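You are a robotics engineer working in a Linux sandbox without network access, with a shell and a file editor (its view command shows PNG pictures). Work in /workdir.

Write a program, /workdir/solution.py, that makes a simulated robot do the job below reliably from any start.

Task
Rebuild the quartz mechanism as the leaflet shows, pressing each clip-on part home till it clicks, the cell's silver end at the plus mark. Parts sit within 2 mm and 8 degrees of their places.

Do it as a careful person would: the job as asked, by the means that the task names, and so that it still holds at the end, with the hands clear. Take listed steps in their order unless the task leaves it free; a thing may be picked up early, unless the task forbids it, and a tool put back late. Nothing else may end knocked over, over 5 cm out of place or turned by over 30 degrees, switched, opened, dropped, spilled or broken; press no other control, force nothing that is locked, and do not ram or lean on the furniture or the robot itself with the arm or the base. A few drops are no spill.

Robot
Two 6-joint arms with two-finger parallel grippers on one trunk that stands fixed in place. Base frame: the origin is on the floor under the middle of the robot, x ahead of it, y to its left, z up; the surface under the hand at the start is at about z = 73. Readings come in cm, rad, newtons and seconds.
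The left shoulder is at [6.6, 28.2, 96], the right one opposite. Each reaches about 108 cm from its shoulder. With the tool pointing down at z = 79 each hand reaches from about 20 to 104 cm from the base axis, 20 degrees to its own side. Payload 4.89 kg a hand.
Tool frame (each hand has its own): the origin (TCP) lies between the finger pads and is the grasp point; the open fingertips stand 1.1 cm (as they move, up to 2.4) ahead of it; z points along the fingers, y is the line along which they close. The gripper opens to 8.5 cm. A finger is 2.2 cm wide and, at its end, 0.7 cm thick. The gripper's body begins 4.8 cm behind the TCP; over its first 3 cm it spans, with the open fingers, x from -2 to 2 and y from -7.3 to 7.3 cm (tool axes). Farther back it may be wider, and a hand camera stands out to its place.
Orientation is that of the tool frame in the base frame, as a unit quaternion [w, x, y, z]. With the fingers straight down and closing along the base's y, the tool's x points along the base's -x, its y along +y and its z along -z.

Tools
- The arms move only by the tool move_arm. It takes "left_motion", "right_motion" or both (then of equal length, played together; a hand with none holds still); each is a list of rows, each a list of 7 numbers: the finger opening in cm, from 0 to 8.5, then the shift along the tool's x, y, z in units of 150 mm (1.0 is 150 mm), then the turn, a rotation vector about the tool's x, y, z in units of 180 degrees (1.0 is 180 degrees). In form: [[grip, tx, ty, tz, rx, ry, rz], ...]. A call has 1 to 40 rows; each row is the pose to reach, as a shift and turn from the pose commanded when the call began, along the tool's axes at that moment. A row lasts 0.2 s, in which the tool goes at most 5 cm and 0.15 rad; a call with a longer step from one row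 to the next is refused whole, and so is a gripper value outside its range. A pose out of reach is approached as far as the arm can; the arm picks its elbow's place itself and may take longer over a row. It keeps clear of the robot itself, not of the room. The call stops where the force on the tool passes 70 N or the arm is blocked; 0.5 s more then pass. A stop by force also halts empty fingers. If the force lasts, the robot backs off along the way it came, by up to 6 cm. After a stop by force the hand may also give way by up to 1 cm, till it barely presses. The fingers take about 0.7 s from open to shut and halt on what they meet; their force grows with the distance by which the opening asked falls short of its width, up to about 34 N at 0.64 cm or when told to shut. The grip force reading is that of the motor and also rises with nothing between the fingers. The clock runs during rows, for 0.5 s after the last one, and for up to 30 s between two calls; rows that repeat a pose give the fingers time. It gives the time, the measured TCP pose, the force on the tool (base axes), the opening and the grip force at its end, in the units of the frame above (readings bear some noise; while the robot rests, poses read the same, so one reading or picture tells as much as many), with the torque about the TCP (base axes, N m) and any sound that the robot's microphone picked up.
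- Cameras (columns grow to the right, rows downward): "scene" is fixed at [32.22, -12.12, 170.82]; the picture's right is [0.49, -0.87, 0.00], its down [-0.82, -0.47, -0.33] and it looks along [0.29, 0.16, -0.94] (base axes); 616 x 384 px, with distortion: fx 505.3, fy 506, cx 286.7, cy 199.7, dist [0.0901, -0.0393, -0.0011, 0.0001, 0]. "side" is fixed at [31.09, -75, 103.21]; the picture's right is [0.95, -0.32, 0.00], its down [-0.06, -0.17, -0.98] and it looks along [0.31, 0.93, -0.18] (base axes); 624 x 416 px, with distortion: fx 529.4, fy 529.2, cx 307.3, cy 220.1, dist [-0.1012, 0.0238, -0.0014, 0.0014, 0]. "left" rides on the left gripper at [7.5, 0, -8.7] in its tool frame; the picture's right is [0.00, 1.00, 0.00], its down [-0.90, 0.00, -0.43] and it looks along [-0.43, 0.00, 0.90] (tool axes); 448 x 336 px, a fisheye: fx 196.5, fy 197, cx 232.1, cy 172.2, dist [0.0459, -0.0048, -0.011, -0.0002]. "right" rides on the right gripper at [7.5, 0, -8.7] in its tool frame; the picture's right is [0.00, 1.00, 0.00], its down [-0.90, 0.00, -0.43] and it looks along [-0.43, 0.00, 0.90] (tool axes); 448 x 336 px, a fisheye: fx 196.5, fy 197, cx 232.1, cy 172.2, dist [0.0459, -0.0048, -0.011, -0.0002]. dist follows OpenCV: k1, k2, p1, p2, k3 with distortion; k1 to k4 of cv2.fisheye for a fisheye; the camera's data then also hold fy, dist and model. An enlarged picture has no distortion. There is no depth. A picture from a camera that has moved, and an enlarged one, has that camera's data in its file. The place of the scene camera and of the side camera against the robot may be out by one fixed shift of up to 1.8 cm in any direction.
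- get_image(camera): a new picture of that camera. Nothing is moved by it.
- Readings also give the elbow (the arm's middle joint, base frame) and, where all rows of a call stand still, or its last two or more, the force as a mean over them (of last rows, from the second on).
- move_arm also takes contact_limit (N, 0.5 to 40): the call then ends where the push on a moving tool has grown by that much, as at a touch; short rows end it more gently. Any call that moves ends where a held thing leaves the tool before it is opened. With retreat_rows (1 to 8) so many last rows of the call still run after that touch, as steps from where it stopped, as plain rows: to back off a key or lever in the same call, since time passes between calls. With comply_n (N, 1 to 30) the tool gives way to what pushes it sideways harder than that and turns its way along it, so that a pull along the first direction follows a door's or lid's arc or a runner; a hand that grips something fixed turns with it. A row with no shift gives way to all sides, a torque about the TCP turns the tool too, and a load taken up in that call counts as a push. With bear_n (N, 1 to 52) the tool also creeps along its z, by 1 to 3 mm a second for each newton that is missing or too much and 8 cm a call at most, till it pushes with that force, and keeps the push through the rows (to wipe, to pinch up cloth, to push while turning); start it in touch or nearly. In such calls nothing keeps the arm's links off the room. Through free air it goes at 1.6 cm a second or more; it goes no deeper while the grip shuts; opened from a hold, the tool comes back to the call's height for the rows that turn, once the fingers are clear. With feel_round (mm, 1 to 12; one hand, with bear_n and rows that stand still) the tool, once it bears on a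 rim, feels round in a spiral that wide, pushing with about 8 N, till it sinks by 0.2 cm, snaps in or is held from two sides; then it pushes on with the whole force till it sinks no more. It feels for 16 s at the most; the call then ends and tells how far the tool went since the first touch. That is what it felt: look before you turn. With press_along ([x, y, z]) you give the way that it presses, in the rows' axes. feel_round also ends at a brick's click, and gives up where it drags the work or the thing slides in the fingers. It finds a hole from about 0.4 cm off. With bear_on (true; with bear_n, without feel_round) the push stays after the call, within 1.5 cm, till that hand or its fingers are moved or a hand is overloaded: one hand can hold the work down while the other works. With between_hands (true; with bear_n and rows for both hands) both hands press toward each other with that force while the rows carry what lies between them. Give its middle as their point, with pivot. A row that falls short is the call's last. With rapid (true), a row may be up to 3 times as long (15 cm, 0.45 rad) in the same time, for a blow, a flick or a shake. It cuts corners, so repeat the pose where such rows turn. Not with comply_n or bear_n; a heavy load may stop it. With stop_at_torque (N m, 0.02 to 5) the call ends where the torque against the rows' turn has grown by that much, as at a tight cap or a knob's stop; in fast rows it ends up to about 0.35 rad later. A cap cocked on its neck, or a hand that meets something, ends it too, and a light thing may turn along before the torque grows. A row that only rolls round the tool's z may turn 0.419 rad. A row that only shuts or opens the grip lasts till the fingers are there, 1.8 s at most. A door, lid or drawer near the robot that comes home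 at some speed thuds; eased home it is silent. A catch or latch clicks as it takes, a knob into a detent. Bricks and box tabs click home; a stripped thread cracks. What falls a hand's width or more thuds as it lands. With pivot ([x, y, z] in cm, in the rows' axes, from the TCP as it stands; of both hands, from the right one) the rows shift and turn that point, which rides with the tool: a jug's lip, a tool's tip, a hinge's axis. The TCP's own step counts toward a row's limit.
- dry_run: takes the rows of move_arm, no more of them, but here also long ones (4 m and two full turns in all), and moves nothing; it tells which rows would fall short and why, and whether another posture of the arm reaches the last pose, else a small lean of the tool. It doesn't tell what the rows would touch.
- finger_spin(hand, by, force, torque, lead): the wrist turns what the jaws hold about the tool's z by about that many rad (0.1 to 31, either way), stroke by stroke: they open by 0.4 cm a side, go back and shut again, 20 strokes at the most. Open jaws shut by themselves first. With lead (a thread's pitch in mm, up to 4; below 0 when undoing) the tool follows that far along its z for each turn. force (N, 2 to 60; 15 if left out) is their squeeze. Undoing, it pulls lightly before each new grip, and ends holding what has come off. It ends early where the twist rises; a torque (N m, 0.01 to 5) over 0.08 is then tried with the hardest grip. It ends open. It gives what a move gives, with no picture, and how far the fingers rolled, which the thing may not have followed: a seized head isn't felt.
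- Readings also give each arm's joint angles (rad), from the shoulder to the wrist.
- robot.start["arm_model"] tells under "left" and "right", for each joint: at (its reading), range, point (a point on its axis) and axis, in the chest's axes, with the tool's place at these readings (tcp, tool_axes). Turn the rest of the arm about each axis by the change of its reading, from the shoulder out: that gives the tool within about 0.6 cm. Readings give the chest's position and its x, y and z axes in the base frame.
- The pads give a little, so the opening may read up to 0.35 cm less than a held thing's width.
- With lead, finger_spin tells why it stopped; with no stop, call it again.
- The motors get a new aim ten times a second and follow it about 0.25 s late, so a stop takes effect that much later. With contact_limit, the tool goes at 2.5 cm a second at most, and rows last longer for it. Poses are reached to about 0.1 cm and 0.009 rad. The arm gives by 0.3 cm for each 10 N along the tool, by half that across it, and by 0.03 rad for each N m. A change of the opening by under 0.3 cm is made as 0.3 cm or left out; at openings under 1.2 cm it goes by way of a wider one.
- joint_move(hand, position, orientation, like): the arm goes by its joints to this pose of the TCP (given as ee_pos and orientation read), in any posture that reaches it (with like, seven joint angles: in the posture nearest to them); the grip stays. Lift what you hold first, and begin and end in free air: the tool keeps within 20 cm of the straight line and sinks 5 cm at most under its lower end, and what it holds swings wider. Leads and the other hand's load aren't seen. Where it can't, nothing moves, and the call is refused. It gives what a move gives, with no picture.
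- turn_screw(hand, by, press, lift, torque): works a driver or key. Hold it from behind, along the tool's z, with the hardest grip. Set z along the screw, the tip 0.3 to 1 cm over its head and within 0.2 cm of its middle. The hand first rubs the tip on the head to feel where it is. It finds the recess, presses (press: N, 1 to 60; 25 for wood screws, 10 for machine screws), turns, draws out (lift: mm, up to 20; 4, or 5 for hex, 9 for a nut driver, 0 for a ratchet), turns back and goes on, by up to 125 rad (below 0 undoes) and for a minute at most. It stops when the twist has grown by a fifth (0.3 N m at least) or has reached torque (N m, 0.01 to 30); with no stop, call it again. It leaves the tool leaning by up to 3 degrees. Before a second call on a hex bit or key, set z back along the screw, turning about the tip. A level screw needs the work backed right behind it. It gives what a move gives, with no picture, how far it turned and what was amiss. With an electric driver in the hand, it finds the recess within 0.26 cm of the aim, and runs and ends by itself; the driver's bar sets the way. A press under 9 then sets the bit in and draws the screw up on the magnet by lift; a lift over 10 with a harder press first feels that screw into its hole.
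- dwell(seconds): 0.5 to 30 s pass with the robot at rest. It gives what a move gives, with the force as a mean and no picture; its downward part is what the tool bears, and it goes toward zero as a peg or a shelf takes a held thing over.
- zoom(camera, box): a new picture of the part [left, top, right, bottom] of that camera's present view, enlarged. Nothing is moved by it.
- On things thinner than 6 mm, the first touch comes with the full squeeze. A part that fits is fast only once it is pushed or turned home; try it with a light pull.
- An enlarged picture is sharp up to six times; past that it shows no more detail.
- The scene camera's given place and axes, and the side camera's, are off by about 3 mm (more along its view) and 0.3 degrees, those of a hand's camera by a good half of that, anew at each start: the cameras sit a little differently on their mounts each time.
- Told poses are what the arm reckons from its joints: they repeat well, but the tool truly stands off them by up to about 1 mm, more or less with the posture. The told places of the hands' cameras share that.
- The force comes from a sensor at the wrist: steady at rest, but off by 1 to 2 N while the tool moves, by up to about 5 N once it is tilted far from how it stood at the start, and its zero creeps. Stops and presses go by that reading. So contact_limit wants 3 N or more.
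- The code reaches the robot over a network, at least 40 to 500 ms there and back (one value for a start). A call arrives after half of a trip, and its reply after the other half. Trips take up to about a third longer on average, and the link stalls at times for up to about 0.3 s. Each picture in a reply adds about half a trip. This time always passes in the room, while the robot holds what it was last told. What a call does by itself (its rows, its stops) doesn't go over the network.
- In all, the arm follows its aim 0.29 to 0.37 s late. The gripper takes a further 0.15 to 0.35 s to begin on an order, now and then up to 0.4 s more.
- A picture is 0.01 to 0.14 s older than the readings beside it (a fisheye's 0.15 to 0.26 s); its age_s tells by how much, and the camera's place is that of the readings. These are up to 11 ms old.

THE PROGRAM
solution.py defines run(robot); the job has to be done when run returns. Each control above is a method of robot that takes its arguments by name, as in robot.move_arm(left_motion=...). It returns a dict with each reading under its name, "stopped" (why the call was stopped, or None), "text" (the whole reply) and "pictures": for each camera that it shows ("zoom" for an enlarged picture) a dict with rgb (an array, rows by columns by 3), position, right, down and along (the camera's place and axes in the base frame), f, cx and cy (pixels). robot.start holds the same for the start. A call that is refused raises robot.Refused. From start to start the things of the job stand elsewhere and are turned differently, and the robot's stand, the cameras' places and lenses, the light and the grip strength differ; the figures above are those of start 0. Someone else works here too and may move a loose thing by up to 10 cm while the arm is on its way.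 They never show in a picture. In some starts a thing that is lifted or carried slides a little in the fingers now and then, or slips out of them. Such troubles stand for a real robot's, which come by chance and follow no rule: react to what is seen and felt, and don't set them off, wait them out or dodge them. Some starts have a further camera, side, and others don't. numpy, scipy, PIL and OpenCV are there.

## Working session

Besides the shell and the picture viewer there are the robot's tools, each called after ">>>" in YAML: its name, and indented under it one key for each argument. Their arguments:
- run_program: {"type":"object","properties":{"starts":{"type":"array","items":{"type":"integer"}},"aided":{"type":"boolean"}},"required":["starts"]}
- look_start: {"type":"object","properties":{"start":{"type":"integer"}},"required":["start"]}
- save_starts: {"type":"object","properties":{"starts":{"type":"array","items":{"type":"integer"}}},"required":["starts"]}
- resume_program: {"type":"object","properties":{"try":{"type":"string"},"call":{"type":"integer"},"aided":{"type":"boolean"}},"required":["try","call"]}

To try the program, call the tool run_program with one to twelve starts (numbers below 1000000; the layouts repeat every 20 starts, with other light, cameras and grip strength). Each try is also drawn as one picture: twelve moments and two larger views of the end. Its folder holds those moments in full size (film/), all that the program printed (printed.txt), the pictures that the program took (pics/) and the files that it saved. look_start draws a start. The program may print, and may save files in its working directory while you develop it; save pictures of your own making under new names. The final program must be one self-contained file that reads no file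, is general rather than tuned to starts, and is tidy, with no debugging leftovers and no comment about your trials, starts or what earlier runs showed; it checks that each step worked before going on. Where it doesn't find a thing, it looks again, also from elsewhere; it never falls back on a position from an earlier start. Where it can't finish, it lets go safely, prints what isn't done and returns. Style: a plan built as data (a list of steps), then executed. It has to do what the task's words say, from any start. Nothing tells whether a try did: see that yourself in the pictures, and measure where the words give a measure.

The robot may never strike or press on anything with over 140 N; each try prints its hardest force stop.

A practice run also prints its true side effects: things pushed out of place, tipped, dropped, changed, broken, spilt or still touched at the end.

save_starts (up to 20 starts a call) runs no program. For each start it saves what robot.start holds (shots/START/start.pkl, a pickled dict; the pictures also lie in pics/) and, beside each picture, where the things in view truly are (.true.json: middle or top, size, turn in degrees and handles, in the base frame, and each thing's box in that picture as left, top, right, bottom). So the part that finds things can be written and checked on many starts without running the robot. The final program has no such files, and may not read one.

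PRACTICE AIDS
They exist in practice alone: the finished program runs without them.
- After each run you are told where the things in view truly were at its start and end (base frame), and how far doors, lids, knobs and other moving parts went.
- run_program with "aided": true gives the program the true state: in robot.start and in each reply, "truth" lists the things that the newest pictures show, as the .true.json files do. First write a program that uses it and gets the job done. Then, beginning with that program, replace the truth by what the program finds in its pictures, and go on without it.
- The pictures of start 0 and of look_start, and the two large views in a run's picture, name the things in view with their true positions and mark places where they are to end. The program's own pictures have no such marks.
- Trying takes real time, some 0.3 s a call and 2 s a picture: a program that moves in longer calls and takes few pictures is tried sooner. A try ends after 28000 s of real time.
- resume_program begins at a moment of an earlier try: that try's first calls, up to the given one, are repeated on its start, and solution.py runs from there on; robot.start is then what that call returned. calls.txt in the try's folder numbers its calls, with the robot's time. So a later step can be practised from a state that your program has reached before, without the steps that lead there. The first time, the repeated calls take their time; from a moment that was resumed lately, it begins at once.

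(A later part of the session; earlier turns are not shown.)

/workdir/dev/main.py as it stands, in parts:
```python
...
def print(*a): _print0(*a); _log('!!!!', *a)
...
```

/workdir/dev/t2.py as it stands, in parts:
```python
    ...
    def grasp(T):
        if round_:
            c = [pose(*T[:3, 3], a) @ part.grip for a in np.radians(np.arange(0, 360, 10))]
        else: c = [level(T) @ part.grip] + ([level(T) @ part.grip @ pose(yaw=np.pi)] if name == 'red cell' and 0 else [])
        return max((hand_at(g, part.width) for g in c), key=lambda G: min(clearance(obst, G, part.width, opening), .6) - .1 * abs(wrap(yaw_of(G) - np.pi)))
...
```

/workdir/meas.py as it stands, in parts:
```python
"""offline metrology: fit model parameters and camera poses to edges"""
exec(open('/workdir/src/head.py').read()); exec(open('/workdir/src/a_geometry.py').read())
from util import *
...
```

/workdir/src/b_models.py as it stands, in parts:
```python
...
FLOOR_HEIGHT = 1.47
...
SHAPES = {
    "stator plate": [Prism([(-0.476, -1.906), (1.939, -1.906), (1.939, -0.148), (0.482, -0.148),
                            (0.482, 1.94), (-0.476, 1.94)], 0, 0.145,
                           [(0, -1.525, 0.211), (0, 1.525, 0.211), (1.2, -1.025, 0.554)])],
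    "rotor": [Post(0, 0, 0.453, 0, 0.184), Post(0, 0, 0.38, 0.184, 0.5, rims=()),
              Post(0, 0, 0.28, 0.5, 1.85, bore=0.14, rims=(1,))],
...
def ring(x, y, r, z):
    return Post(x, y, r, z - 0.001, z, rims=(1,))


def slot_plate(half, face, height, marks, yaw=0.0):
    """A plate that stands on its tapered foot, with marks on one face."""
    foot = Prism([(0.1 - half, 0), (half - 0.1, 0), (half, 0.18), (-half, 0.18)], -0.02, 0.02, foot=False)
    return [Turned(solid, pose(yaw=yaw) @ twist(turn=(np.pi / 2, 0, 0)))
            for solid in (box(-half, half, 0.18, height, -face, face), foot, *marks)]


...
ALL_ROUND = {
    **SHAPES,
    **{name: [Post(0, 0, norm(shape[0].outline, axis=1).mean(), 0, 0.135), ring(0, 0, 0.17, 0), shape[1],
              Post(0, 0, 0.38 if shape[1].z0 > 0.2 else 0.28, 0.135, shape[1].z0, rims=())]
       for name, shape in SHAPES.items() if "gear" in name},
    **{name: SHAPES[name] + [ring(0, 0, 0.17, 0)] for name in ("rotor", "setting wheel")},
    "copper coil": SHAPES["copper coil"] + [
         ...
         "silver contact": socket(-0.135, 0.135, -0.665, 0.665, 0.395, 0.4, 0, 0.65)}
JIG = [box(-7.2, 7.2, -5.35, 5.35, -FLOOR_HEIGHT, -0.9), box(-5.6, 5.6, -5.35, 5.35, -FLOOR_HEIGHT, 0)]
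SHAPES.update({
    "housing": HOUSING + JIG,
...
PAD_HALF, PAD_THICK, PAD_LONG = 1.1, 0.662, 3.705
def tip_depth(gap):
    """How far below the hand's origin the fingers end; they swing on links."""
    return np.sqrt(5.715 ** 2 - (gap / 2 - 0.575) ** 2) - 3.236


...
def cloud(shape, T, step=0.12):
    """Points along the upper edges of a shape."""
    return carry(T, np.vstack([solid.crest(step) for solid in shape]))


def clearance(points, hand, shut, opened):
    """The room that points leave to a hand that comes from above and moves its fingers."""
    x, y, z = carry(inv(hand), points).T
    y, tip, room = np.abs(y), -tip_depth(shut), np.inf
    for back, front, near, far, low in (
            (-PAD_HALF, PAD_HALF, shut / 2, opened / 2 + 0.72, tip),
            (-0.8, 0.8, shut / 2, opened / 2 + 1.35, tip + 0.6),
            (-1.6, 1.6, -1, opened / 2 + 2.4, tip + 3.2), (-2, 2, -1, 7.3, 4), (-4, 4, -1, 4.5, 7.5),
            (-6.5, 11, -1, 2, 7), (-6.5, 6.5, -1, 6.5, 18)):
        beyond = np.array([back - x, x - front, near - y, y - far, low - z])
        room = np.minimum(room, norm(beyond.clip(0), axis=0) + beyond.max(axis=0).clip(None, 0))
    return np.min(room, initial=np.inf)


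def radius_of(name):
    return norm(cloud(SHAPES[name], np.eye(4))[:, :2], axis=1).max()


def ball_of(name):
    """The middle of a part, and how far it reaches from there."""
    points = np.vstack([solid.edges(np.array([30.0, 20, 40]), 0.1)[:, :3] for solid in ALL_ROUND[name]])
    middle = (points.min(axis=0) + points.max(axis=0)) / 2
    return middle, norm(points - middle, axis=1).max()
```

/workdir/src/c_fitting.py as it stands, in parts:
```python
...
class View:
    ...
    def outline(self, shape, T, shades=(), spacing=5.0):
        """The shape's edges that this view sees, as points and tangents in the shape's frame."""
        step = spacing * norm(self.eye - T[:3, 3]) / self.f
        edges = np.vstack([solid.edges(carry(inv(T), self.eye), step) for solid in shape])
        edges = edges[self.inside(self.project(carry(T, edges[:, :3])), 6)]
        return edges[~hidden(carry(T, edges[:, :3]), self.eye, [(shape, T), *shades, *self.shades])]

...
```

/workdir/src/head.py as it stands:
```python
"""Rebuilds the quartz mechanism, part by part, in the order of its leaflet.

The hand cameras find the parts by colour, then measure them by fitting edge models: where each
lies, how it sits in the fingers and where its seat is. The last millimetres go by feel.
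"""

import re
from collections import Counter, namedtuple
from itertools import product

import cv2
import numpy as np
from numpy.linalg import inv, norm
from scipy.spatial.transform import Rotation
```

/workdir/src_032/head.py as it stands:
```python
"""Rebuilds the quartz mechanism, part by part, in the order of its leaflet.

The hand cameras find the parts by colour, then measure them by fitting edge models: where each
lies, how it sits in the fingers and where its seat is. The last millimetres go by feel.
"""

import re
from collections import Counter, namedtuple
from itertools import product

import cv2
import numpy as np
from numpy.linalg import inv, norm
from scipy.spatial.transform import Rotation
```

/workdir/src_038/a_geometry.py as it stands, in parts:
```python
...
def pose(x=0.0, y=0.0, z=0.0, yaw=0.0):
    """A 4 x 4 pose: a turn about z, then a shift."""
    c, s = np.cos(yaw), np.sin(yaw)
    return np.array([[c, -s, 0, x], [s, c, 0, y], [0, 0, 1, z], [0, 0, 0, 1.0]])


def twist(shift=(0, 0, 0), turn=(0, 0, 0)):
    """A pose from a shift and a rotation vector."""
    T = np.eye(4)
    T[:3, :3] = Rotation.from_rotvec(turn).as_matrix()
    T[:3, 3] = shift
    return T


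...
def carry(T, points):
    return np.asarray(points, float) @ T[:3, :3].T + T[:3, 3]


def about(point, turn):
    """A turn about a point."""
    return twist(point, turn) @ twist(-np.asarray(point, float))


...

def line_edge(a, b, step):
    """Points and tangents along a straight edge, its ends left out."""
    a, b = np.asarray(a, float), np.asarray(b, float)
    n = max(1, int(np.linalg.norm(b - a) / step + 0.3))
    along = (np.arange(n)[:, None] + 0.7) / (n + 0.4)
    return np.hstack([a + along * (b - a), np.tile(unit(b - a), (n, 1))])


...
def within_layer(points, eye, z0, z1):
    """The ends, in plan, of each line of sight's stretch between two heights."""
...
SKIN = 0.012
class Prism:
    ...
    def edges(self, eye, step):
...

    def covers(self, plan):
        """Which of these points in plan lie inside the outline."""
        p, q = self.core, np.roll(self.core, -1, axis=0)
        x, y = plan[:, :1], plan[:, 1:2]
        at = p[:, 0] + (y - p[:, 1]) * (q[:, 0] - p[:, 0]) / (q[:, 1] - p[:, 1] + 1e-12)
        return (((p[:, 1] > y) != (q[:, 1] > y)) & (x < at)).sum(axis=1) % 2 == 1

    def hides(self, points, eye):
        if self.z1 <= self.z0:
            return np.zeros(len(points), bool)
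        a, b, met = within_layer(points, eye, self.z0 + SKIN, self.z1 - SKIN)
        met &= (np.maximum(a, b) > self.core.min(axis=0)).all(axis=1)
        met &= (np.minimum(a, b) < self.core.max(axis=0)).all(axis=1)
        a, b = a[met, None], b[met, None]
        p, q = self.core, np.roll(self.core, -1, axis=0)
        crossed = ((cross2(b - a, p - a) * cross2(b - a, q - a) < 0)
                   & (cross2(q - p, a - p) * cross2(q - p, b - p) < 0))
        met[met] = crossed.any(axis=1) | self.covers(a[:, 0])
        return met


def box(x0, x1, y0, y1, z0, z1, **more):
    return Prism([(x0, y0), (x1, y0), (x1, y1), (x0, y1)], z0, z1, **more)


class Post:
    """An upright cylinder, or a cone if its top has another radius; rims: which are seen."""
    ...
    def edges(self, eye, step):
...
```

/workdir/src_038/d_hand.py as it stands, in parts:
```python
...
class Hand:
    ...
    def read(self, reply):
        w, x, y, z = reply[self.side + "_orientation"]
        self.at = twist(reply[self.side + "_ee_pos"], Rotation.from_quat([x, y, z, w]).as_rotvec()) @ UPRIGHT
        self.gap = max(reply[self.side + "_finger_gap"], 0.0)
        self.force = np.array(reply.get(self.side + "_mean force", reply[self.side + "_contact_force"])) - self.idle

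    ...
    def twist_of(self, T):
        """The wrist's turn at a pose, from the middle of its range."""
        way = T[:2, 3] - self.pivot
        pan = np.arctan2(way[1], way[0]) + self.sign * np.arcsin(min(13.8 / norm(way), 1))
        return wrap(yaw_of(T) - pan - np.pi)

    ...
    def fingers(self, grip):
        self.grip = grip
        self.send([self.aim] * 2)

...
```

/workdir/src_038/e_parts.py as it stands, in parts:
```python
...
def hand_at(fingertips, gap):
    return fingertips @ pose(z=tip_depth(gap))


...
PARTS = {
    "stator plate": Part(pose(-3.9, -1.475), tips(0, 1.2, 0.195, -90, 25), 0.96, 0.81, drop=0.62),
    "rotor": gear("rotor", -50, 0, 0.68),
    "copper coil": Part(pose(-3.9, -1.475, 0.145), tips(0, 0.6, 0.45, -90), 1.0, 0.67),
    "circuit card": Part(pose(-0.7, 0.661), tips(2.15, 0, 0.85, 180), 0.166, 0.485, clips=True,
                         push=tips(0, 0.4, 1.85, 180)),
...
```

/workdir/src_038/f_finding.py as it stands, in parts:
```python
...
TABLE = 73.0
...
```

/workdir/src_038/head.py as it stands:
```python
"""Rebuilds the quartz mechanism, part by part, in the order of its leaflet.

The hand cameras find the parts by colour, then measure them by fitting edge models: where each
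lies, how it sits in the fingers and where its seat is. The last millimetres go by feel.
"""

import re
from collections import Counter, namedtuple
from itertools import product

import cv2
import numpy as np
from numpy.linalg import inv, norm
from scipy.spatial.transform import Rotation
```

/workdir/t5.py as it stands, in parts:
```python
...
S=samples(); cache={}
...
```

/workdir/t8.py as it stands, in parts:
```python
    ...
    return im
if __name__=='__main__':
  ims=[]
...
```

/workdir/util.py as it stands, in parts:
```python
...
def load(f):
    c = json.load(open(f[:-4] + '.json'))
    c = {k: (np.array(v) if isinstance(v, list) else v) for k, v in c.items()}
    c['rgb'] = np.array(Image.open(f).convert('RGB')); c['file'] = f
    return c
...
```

View /workdir/v/a.png

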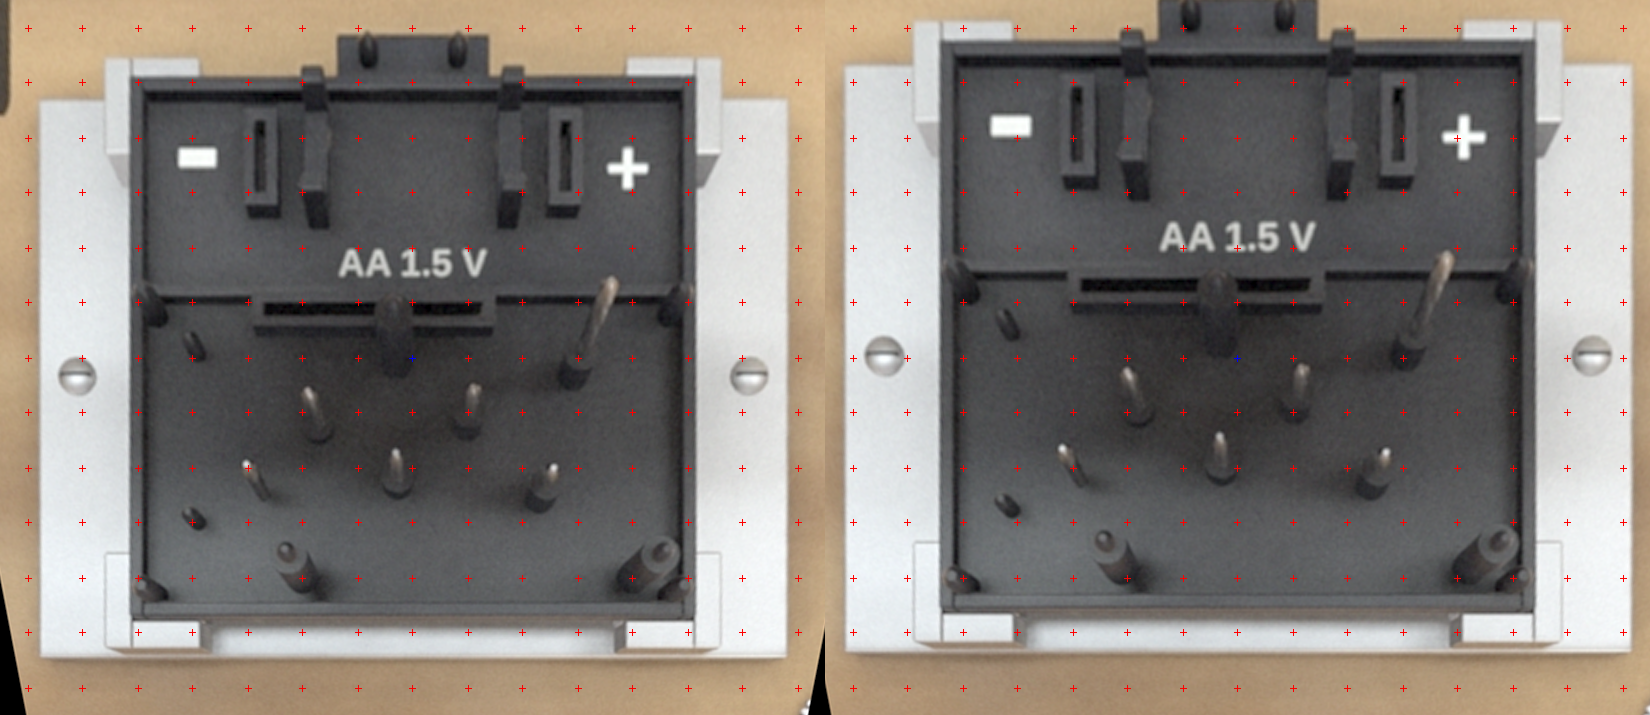

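```bash
cd /workdir && git mv 2>/dev/null; mv src/i_plan.py src/k_plan.py; mv src/h_work.py src/i_work.py; python3 - <<'E'
p='/workdir/src/a_geometry.py'; s=open(p).read()
s=s.replace('''def line_edge(''','''def lattice(*spans, step):
    """Points that fill a box, given as the two ends along each axis."""
    lines = [np.linspace(a, b, 1 + int(np.ceil((b - a) / step))) for a, b in spans]
    return np.stack(np.meshgrid(*lines), axis=-1).reshape(-1, len(spans))


def line_edge(''')
s=s.replace('''    def covers(self, plan):''','''    def face(self, step):
        points = lattice(*zip(self.outline.min(axis=0), self.outline.max(axis=0)), (self.z1, self.z1), step=step)
        return points[self.covers(points) & (self.z1 > self.z0)]

    def covers(self, plan):''')
s=s.replace('''    def hides(self, points, eye):
        a, b, met = within_layer(points, eye, self.z0 + SKIN, self.z1 - SKIN)
        t =''','''    def face(self, step):
        points = lattice((-self.top, self.top), (-self.top, self.top), (0, 0), step=step)
        return points[norm(points, axis=1) < self.top] + (*self.at, self.z1)

    def hides(self, points, eye):
        a, b, met = within_layer(points, eye, self.z0 + SKIN, self.z1 - SKIN)
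        t =''')
s=s.replace('''    def hides(self, points, eye):
        return self.solid.hides(''','''    def face(self, step):
        return carry(self.T, self.solid.face(step))

    def hides(self, points, eye):
        return self.solid.hides(''')
open(p,'w').write(s)

p='/workdir/src/b_models.py'; s=open(p).read()
s=s.replace('''JIG = [box(-7.2, 7.2, -5.35, 5.35, -FLOOR_HEIGHT, -0.9), box(-5.6, 5.6, -5.35, 5.35, -FLOOR_HEIGHT, 0)]
''','''JIG = [box(-7.2, 7.2, -5.35, 5.35, -FLOOR_HEIGHT, -0.9), box(-5.04, 5.04, -4.75, 4.84, -0.9, 0),
       *(box(x, x + 1.7, y, y + 1.7, -0.9, 0.1) for x in (-5.55, 3.85) for y in (-5.3, 3.6))]
''')
s=s.replace('''    **{name: [Post(0, 0, norm(shape[0].outline, axis=1).mean(), 0, 0.135), ring(0, 0, 0.17, 0), shape[1],
              Post(0, 0, 0.38 if shape[1].z0 > 0.2 else 0.28, 0.135, shape[1].z0, rims=())]
       for name, shape in SHAPES.items() if "gear" in name},
''','''    **{name: toothless(*shape) for name, shape in SHAPES.items() if "gear" in name},
''')
s=s.replace('''def slot_plate(''','''def toothless(wheel, hub):
    r = norm(wheel.outline, axis=1).mean()
    return [Post(0, 0, r, 0, 0.135), ring(0, 0, r - 0.155, 0.137), ring(0, 0, 0.17, 0), hub,
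            Post(0, 0, 0.38 if hub.z0 > 0.2 else 0.28, 0.135, hub.z0, rims=())]


def slot_plate(''')
a=s.index('def clearance('); b=s.index('def radius_of')
s=s[:a]+'''def surface(shape, T, step):
    """Points on the upper edges and faces of a shape."""
    return np.vstack([cloud(shape, T, min(step, 0.12)), *(carry(T, solid.face(step)) for solid in shape)])


def hand_blocks(shut, opened):
    """The room that a hand takes while its fingers move: (back, front, near, far, low, high) for each side."""
    tip = -tip_depth(shut)
    return [(-PAD_HALF, PAD_HALF, shut / 2, opened / 2 + 0.72, tip, tip + 3.2),
            (-0.8, 0.8, shut / 2, opened / 2 + 1.35, tip + 0.6, tip + 3.2),
            (-1.6, 1.6, -1, opened / 2 + 2.4, tip + 3.2, 4), (-2, 2, -1, 7.3, 4, 8), (-4, 4, -1, 4.5, 7.5, 18),
            (-6.5, 11, -1, 2, 7, 13), (-6.5, 6.5, -1, 6.5, 18, 24)]


def clearance(points, hand, shut, opened):
    """The room that points leave to a hand that comes along its axis and moves its fingers."""
    x, y, z = carry(inv(hand), points).T
    y, room = np.abs(y), np.inf
    for back, front, near, far, low, _ in hand_blocks(shut, opened):
        beyond = np.array([back - x, x - front, near - y, y - far, low - z])
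        room = np.minimum(room, norm(beyond.clip(0), axis=0) + beyond.max(axis=0).clip(None, 0))
    return np.min(room, initial=np.inf)


'''+s[b:]
open(p,'w').write(s)

open('/workdir/src/h_grasping.py','w').write('''# ---------------------------------------------------------------- grasps for a part that lies anyhow

Pinch = namedtuple("Pinch", "frame width patch")
Grasp = namedtuple("Grasp", "merit pose part width opening grounded usual")


def pinch(axis, *spans, T=np.eye(4)):
    """A block of a part, to be pinched across one of its axes; the patch is where the pads can touch it."""
    middle, k = np.mean(spans, axis=1), "xyz".index(axis)
    patch = lattice(*spans[:k], (middle[k],) * 2, *spans[k + 1:], step=0.06)
    turn = {"x": (0, 0, np.pi / 2), "y": (0, 0, 0), "z": (np.pi / 2, 0, 0)}[axis]
    return Pinch(T @ twist(middle, turn), np.ptp(spans[k]), carry(T, patch))


def across(r, z0, z1):
    return pinch("y", (0, 0), (-r, r), (z0, z1))


def gear_pinches(name):
    r, hub = radius_of(name), SHAPES[name][1]
    return [across(0.28, hub.z0, hub.z1), across(r, 0, 0.135), pinch("z", (-r, r), (-0.2, 0.2), (0, 0.135))]


CONTACT_PINCHES = [pinch("x", (-0.064, 0.064), (-0.6, 0.6), (0.18, 1.8)), pinch("y", (-0.064, 0.064), (-0.6, 0.6), (0.2, 1.8))]

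# The first pinch of each part is that of its usual grip.
PINCHES = {
    **{name: gear_pinches(name) for name in PARTS if "gear" in name},
    "stator plate": [pinch("x", (-0.48, 0.48), (0, 1.9), (0, 0.145)), pinch("x", (-0.48, 1.94), (-1.9, -0.2), (0, 0.145)),
                     pinch("y", (0.5, 1.9), (-1.906, -0.148), (0, 0.145)), pinch("z", (-0.45, 0.45), (-1.9, 1.9), (0, 0.145))],
    "rotor": [across(0.28, 0.5, 1.85), across(0.453, 0, 0.184), pinch("z", (-0.15, 0.15), (-0.15, 0.15), (0, 1.85))],
    "copper coil": [pinch("x", (-0.5, 0.5), (-1.1, 1.1), (0.5, 1.0)), pinch("y", (-0.45, 0.45), (-1.917, 1.917), (0, 0.148)),
                    pinch("z", (-0.3, 0.3), (-1.1, 1.1), (0, 1.248))],
    "circuit card": [pinch("y", (0.8, 1.9), (-0.083, 0.083), (0.2, 1.9)), pinch("y", (-1.9, 0), (-0.083, 0.083), (0.2, 1.9)),
                     pinch("x", (-1.9, 1.9), (-0.083, 0.083), (0.2, 1.9))],
    "bridge plate": [pinch("x", (-3.2, 4.4), (-1.6, -0.8), (0, 0.266)), pinch("y", (-0.6, 0.2), (-1.0, 2.35), (0, 0.266)),
                     pinch("y", (-0.9, 0.9), (-0.86, 0.86), (0, 0.266), T=pose(3.2, -1.2, 0, -0.68))],
    "silver contact": CONTACT_PINCHES,
    "gold contact": CONTACT_PINCHES,
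    "smoky cover": [pinch("y", (-4.5, 4.5), (-2.94, 2.94), (0.9, 2.05))],
    "hanger plate": [pinch("x", (-1.5, 1.5), (-0.4, 1.4), (0, 0.135)), pinch("y", (-0.7, 0.7), (-0.5, 2.5), (0, 0.135)),
                     pinch("z", (-1.5, 1.5), (-0.5, 2.0), (0, 0.135))],
    "setting wheel": [across(0.75, 0, 1.03), pinch("z", (-0.3, 0.3), (-0.3, 0.3), (0, 1.13))],
    "red cell": [pinch("y", (-2.2, 2.2), (-0.72, 0.72), (0.72, 0.72))],
}


def spins(name):
    """The turns that leave a part as it is."""
    if name == "red cell":
        return [about((0, 0, 0.72), (turn, 0, 0)) for turn in np.radians(range(0, 360, 10))]
    return [pose(yaw=turn) for turn in np.radians(range(0, 360, 15) if PARTS[name].teeth is not None else [0])]


def usual_grips(name):
    """Places for the fingertips, in the part's frame, from which it can be fitted."""
    part = PARTS[name]
    if part.teeth is not None:
        return [part.grip, pose(z=max(SHAPES[name][-1].z1 - 0.6 - part.grip[2, 3], 0)) @ part.grip]
    return [part.grip, part.grip @ pose(yaw=np.pi)] if name in ("red cell", "smoky cover") else [part.grip]


def lowest_tips(points, fingertips, width, opening):
    """How far along their axis the fingertips stand when the hand first comes near one of the points."""
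    x, y, z = carry(inv(fingertips), points).T
    y = np.abs(y)
    return max(np.max(z[(x > back - 0.06) & (x < front + 0.06) & (y > near + 0.04) & (y < far + 0.08)], initial=-9) - low
               for back, front, near, far, low, _ in hand_blocks(width, opening)) - tip_depth(width)


def approaches(name):
    """Ways to come at a part: (fingertips in its frame, pinch, whether it can be fitted from that grip)."""
    leans = {"stator plate": (0, 10, -55), "hanger plate": (0, 25, -25, 35, -35)}.get(name, (0, 10, -10))
    for grip, lean in product(usual_grips(name), np.radians(leans)):
        yield grip @ twist(turn=(0, lean, 0)), PINCHES[name][0], True
    for block, side, lean in product(PINCHES[name], (0, np.pi), np.radians(range(0, 360, 12))):
        T = block.frame @ pose(yaw=side) @ twist(turn=(0, lean, 0))
        x = carry(inv(T), block.patch)[:, 0]
        for aside in np.arange(x.min() - 0.8, x.max() + 0.9, 0.32):
            yield T @ pose(aside), block, False


def grasps(name, T, others, hand):
    """The grasps for a part at this pose among the points of other things, the best first."""
    own, found = surface(ALL_ROUND[name], T, 0.12), []
    points, ways = np.vstack([own, others]), list(approaches(name))
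    for lying, (grip, block, usual) in product([T @ spin for spin in spins(name)], ways):
        fingertips = lying @ grip
        wrist = carry(fingertips, (0, 0, 26.6))
        if (fingertips[2, 2] < 0.66 or fingertips[2, 0] < -0.58 or abs(hand.twist_of(fingertips)) > 2.75
                or norm(wrist[:2] - hand.pivot) > 90):
            continue
        x, _, z = carry(inv(grip), block.patch).T
        x, z = x[np.abs(x) < PAD_HALF - 0.05], z[np.abs(x) < PAD_HALF - 0.05]
        for opening in (min(block.width + more, 8.5) for more in (0.9, 0.5)) if len(x) else ():
            lowest = lowest_tips(points, fingertips, block.width, opening)
            for level in {max(level, lowest + 0.08) for level in ([0] if usual else z.max() - np.array([0.45, 0.8, 1.3]))}:
                grounded = level < lowest + 0.1 and z.max() - level < 0.3
                level = lowest if grounded else level
                bite, gripped = z.max() - level, np.column_stack([x, z])[z > level + 0.04]
                if bite > (0.1 if abs(fingertips[2, 0]) > 0.35 else 0.24):
                    merit = (2 * min(bite, 0.6) + 0.5 * min(norm(np.ptp(gripped, axis=0)), 1) + fingertips[2, 2]
                             + 0.6 * (opening - block.width) + 0.5 * min(level - lowest, 0.3))
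                    found.append(Grasp(merit, hand_at(fingertips @ pose(z=level), block.width), lying, block.width,
                                       opening, grounded, usual))
    return sorted(found, key=lambda grasp: -grasp.merit)


def second_grip(name, held, width):
    """The best usual grip for the other hand while one holds a part so: (room, its pose in the part's frame)."""
    body = [lattice((back, front), (max(near, 0), far), (low, high), step=0.25 if near > 0 else 1.2)
            for back, front, near, far, low, high in hand_blocks(width, width + 0.5)]
    body = carry(inv(held), np.vstack([block * (1, side, 1) for block in body for side in (-1, 1)]))
    part = PARTS[name]
    poses = [spin @ hand_at(grip, part.width) for spin in spins(name) for grip in usual_grips(name)]
    return max(((min(clearance(body, P, part.width, part.width + 0.6), 0.5), P) for P in poses), key=lambda pair: pair[0])
''')
E
cat > pl.py <<'E'
import sys,time,os
os.environ['OMP_NUM_THREADS']=os.environ['OPENBLAS_NUM_THREADS']='1'
from t5 import *
R={}
for f in sorted(glob.glob('ev[01].pkl'))+sorted(glob.glob('ev[01]x.pkl')): R.update(pickle.load(open(f,'rb')))
class H(Hand):
    def __init__(s,sign): s.sign=sign; s.pivot=np.array([6,42*sign])
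def others(W,name,T):
    mid,size=ball_of(name); c=carry(T,mid); out=[]
    for step,r in ((.12,size+2.5),(1.0,25)):
        P=np.vstack([lattice((c[0]-r,c[0]+r),(c[1]-r,c[1]+r),(TABLE,TABLE),step=step)]+[surface(SHAPES[n],W[n],step) for n in ('housing','parts board','gear board')])
        out.append(P[norm(P[:,:2]-c[:2],axis=1)<r])
    return np.vstack(out)
k=int(sys.argv[1]); pat=sys.argv[2:]
for i,(T,sup) in sorted(R.items())[k::2]:
    s=S[i]; name=s['name']; mid,size=ball_of(name)
    if norm(carry(T,mid)-s['centre'])>.25 or (s['tilt']<3 and PARTS[name].teeth is not None) or pat and not any(p in name for p in pat): continue
    if name in('hanger plate','smoky cover') and T[2,2]<0: T=T@about(mid,(0,np.pi,0))
    T=twist(s['centre']-carry(T,mid))@T
    W=pickle.load(open(f"runs/{s['run']}/where0.pkl",'rb')); t=time.time()
    G=grasps(name,T,others(W,name,T),H(1 if T[1,3]>3 else -1)); U=[g for g in G if g.usual]; t1=time.time(); ho=None
    if not U:
        for j,g in enumerate(G[:1500]):
            room,P=second_grip(name,inv(g.pose)@g.part,g.width)
            if room>.12: ho=(j,round(g.merit,2),round(room,2),g.width.round(2),bool(g.grounded),round(np.degrees(np.arccos((inv(g.pose)@g.part@P)[2,2])))); break
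    print(i,s['run'][9:],name,s['tilt'],round(s['centre'][2]-73,1),'n',len(G),'best',G and round(G[0].merit,2),'usual',U and (round(U[0].merit,2),bool(U[0].grounded)),'ho',ho,f'{t1-t:.0f}+{time.time()-t1:.0f}s',flush=True)
E
timeout 560 python3 pl.py 0 > pl0.txt 2>&1 & timeout 560 python3 pl.py 1 > pl1.txt 2>&1; wait; cat pl0.txt pl1.txt | sed 's/np.float64//g' | sort -k3,4
```

```text
85 7 blue gear 27 1.2 n 5316 best 3.06 usual ((3.04), False) ho None 2+0s
39 2 bridge plate 4 0.9 n 46 best 2.55 usual [] ho None 0+0s
53 4 bridge plate 9 0.4 n 13 best 2.04 usual [] ho None 0+0s
69 6 bridge plate 23 1.2 n 214 best 3.25 usual [] ho None 0+0s
9 0 bridge plate 6 0.9 n 31 best 2.46 usual [] ho None 0+0s
99 8 bridge plate 137 1.1 n 0 best [] usual [] ho None 0+0s
115 10 circuit card 87 2.7 n 0 best [] usual [] ho None 0+0s
54 4 circuit card 90 3.4 n 1252 best 3.38 usual [] ho (19, (3.38), (0.21), (0.17), False, 84) 0+0s
70 6 circuit card 111 2.2 n 385 best 3.28 usual [] ho (76, (2.98), (0.13), (3.8), False, 108) 0+0s
119 10 copper coil 90 0.8 n 491 best 3.27 usual [] ho (32, (3.07), (0.22), (3.83), False, 84) 0+0s
14 0 copper coil 14 1.3 n 0 best [] usual [] ho None 0+0s
28 1 copper coil 0 0.6 n 96 best 2.87 usual [] ho None 0+0s
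43 2 copper coil 90 0.6 n 419 best 3.07 usual [] ho (0, (3.07), (0.22), (3.83), False, 120) 0+0s
58 4 copper coil 0 0.6 n 267 best 3.3 usual [] ho None 0+0s
73 6 copper coil 16 1.1 n 648 best 3.39 usual ((3.34), False) ho None 0+0s
111 10 gold contact 90 1.1 n 8 best 1.68 usual [] ho None 0+0s
22 1 gold contact 85 1.1 n 18 best 1.83 usual [] ho None 0+0s
36 2 gold contact 85 1.1 n 8 best 1.83 usual [] ho None 0+0s
51 4 gold contact 66 1.4 n 82 best 3.27 usual [] ho None 0+0s
6 0 gold contact 85 1.1 n 14 best 1.98 usual [] ho None 0+0s
66 6 gold contact 85 1.1 n 8 best 1.83 usual [] ho None 0+0s
34 2 green gear 118 0.5 n 2900 best 2.96 usual [] ho None 2+34s
4 0 green gear 118 0.5 n 3804 best 2.95 usual [] ho None 3+34s
49 4 green gear 118 0.5 n 4650 best 2.97 usual [] ho None 3+36s
21 1 hanger plate 0 2.0 n 610 best 3.39 usual ((3.39), False) ho None 0+0s
35 2 hanger plate 0 2.0 n 544 best 3.39 usual ((3.39), False) ho None 0+0s
5 0 hanger plate 0 2.0 n 694 best 3.39 usual ((3.39), False) ho None 0+0s
50 4 hanger plate 21 1.6 n 146 best 3.28 usual [] ho None 0+0s
65 6 hanger plate 21 1.6 n 167 best 3.28 usual [] ho None 0+0s
79 7 hanger plate 0 1.1 n 110 best 1.97 usual ((1.96), True) ho None 0+0s
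95 8 hanger plate 0 1.1 n 0 best [] usual [] ho None 0+0s
113 10 red cell 165 1.0 n 4548 best 3.37 usual ((3.27), False) ho None 3+0s
23 1 red cell 34 0.7 n 3584 best 3.28 usual ((3.27), False) ho None 3+0s
38 2 red cell 47 0.7 n 1954 best 3.18 usual ((3.15), False) ho None 3+0s
68 6 red cell 10 0.7 n 2280 best 3.05 usual ((3.04), False) ho None 3+0s
8 0 red cell 45 0.9 n 2346 best 3.28 usual ((3.02), False) ho None 3+0s
12 0 red gear 25 1.0 n 3978 best 3.07 usual ((3.02), False) ho None 2+0s
107 10 rotor 79 2.1 n 0 best [] usual [] ho None 3+0s
18 1 rotor 95 0.3 n 594 best 2.58 usual [] ho (10, (2.34), 0.5, (0.91), True, 96) 2+0s
32 2 rotor 95 0.3 n 378 best 2.15 usual [] ho None 2+9s
103 8 setting wheel 90 0.7 n 7548 best 3.36 usual [] ho None 2+35s
42 2 setting wheel 180 0.6 n 7652 best 3.28 usual [] ho None 1+34s
57 4 setting wheel 87 0.7 n 10496 best 3.35 usual [] ho None 2+34s
87 7 setting wheel 87 0.7 n 7354 best 3.35 usual [] ho None 2+35s
19 1 silver contact 90 1.1 n 0 best [] usual [] ho None 0+0s
3 0 silver contact 90 1.1 n 0 best [] usual [] ho None 0+0s
33 2 silver contact 90 1.1 n 0 best [] usual [] ho None 0+0s
48 4 silver contact 90 1.6 n 150 best 3.22 usual [] ho None 0+0s
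63 6 silver contact 85 1.1 n 0 best [] usual [] ho None 0+0s
77 7 silver contact 85 1.6 n 0 best [] usual [] ho None 0+0s
93 8 silver contact 90 1.1 n 0 best [] usual [] ho None 0+0s
15 0 smoky cover 0 1.1 n 2668 best 3.39 usual ((3.39), False) ho None 1+0s
29 1 smoky cover 11 2.0 n 2667 best 3.36 usual ((3.36), False) ho None 1+0s
59 4 smoky cover 0 1.1 n 2668 best 3.39 usual ((3.39), False) ho None 1+0s
74 6 smoky cover 5 1.3 n 2643 best 3.38 usual ((3.27), False) ho None 1+0s
89 7 smoky cover 153 2.3 n 2599 best 3.24 usual ((3.13), False) ho None 1+0s
1 0 stator plate 180 0.1 n 11 best 1.62 usual [] ho (0, (1.62), 0.5, (2.42), True, 179) 0+0s
17 1 stator plate 16 2.2 n 374 best 3.35 usual [] ho None 0+0s
31 2 stator plate 0 0.1 n 89 best 1.8 usual [] ho None 0+0s
46 4 stator plate 9 0.4 n 114 best 2.79 usual ((1.5), True) ho None 0+0s
61 6 stator plate 31 1.1 n 80 best 3.33 usual [] ho None 0+0s
0 0 white gear 119 2.1 n 1394 best 3.15 usual [] ho (1306, (1.88), (0.12), (0.14), True, 90) 5+33s
105 10 white gear 119 2.1 n 460 best 3.15 usual [] ho (396, (2.05), (0.33), (2.52), True, 156) 4+9s
60 6 white gear 119 0.6 n 9024 best 3.23 usual [] ho None 3+34s
67 6 yellow gear 129 0.6 n 4652 best 3.14 usual [] ho (1154, (2.84), (0.22), (2.93), False, 132) 4+26s
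```

```bash
cd /workdir && cat > pl2.py <<'E'
from off import *
class H(Hand):
    def __init__(s,sign): s.sign=sign; s.pivot=np.array([6,42*sign])
def rest(name,turn,yaw):
    T=pose(48,0,0,yaw)@twist(turn=np.radians(turn)); P=np.vstack([s.edges(e,.1)[:,:3] for s in ALL_ROUND[name] for e in (np.array([9,9,30.]),np.array([9,9,-30.]))])
    return pose(z=TABLE-carry(T,P)[:,2].min())@T
ground=np.vstack([lattice((43,53),(-5,5),(TABLE,TABLE),step=.12),lattice((25,70),(-22,22),(TABLE,TABLE),step=1)])
if __name__=='__main__':
  for name,turn in [('gold contact',(0,90,0)),('gold contact',(0,-85,0)),('circuit card',(-90,0,0)),('circuit card',(76,0,0)),('stator plate',(180,0,0)),('stator plate',(0,0,0)),('bridge plate',(0,0,0)),('bridge plate',(180,0,0)),('copper coil',(0,0,0))]:
    T=rest(name,turn,-1.0); G=grasps(name,T,ground,H(1)); U=[g for g in G if g.usual]; out=[]
    for g in G:
        room,P=second_grip(name,inv(g.pose)@g.part,g.width); tip=carry(inv(T)@g.pose,(0,0,-tip_depth(g.width)))
        out.append((round(room,2),round(g.merit,2),round(g.width,2),bool(g.grounded),'pitch',round(np.degrees(np.arcsin(-g.pose[2,0]))),'between',round(np.degrees(np.arccos((inv(g.pose)@g.part@P)[2,2]))),tip.round(1)))
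    print(name,turn,len(G),'usual',[(round(g.merit,2),g.grounded) for g in U[:2]])
    for o in sorted(out,key=lambda o:-min(o[0],.3)*3-o[1])[:3]: print('    ',str(o).replace('np.float64','').replace('array',''))
E
python3 pl2.py
```

```text
gold contact (0, 90, 0) 0 usual []
gold contact (0, -85, 0) 86 usual []
     ((-0.47), (2.56), (1.2), True, 'pitch', 1, 'between', 84, ([-0.1,  0. ,  1. ]))
     ((-0.47), (2.56), (1.2), True, 'pitch', -1, 'between', 84, ([-0.1,  0. ,  1. ]))
     ((-0.47), (2.56), (1.2), True, 'pitch', -1, 'between', 84, ([-0.1, -0. ,  0.7]))
circuit card (-90, 0, 0) 44 usual []
     ((-0.49), (1.52), (3.8), True, 'pitch', -42, 'between', 132, ([-0. , -0.7,  1.4]))
     ((-0.49), (1.28), (3.8), True, 'pitch', -42, 'between', 132, ([-0. , -0.7,  1.4]))
     ((-0.66), (1.71), (3.8), True, 'pitch', -30, 'between', 120, ([-0. , -0.5,  1.2]))
circuit card (76, 0, 0) 204 usual []
     ((-0.35), (2.53), (3.8), True, 'pitch', -4, 'between', 72, ([ 0. ,  0.1, -0.2]))
     ((-0.42), (2.68), (3.8), False, 'pitch', -4, 'between', 72, ([-0. ,  0.1,  0.1]))
     ((-0.49), (2.87), (3.8), False, 'pitch', -4, 'between', 72, ([-0. ,  0. ,  0.4]))
stator plate (180, 0, 0) 25 usual []
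     ((0.24), (1.72), (0.96), True, 'pitch', 24, 'between', 179, ([-0. ,  0.7, -0.3]))
     ((0.22), (1.59), (2.42), True, 'pitch', -36, 'between', 119, ([ 0.7,  0.2, -0.5]))
     ((0.16), (1.72), (0.96), True, 'pitch', -24, 'between', 131, ([ 0. ,  2.4, -0.3]))
stator plate (0, 0, 0) 27 usual []
     ((-1.47), (1.72), (0.96), True, 'pitch', 24, 'between', 49, ([0. , 0.7, 0.5]))
     ((-1.47), (1.48), (0.96), True, 'pitch', 24, 'between', 49, ([0. , 0.7, 0.5]))
     ((-1.77), (1.72), (0.96), True, 'pitch', 24, 'between', 49, ([0. , 0.3, 0.5]))
bridge plate (0, 0, 0) 226 usual [(np.float64(2.49), np.True_), (np.float64(2.25), np.True_)]
     ((-2.5), (1.94), (7.6), True, 'pitch', -36, 'between', 36, ([ 0.6, -2.1,  0.7]))
     ((-2.5), (1.94), (7.6), True, 'pitch', -36, 'between', 36, ([ 0.6, -0.3,  0.7]))
     ((-2.49), (1.9), (1.72), True, 'pitch', -48, 'between', 48, ([ 3. , -1. ,  0.9]))
bridge plate (180, 0, 0) 268 usual []
     (0.5, (2.49), (3.35), True, 'pitch', 0, 'between', 180, ([0.4, 0.7, 0.3]))
     (0.5, (2.49), (3.35), True, 'pitch', 0, 'between', 180, ([0. , 0.7, 0.3]))
     (0.5, (2.49), (3.35), True, 'pitch', 0, 'between', 180, ([-0.3,  0.7,  0.3]))
copper coil (0, 0, 0) 862 usual [(np.float64(3.35), np.False_), (np.float64(3.35), np.False_)]
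     ((-2.5), (3.2), (1.0), False, 'pitch', -36, 'between', 36, ([0. , 0.3, 1. ]))
     ((-2.5), (3.2), (1.0), False, 'pitch', -36, 'between', 36, ([0. , 0.7, 1. ]))
     ((-2.5), (3.2), (1.0), False, 'pitch', -36, 'between', 36, ([0. , 1.1, 1. ]))
```

```bash
cd /workdir; ls; wc -l src/*.py
```

```text
base.py
brief.py
build.py
crop.py
dev
drops.py
ev.py
ev0.pkl
ev0.txt
ev0x.pkl
ev1.pkl
ev1.txt
ev1x.pkl
evp.py
evs.pkl
evs.py
housing.pkl
housing2.pkl
lib.py
loc.py
m1.py
m10.py
m11.py
m12.py
m13.py
m14.py
m15.py
m16.py
m17.py
m18.py
m19.py
m2.py
m20.py
m21.py
m22.py
m23.py
m24.py
m25.py
m3.py
m30.py
m31.py
m32.py
m33.py
m34.py
m35.py
m36.py
m37.py
m4.py
m5.py
m6.py
m7.py
m8.py
m9.py
meas.py
off.py
pics
pl.py
pl0.txt
pl1.txt
pl2.py
runs
shots
show.py
sm.py
solution.py
src
src_032
src_038
start0
t1.py
t10.py
t2.py
t3.py
t4.py
t5.py
t6.py
t7.pkl
t7.py
t8.py
t9.py
tri.py
util.py
v
  215 src/a_geometry.py
  219 src/b_models.py
  172 src/c_fitting.py
  157 src/d_hand.py
   58 src/e_parts.py
  159 src/f_finding.py
  235 src/g_seeing.py
  116 src/h_grasping.py
   14 src/head.py
  330 src/i_work.py
   43 src/k_plan.py
 1718 total
```

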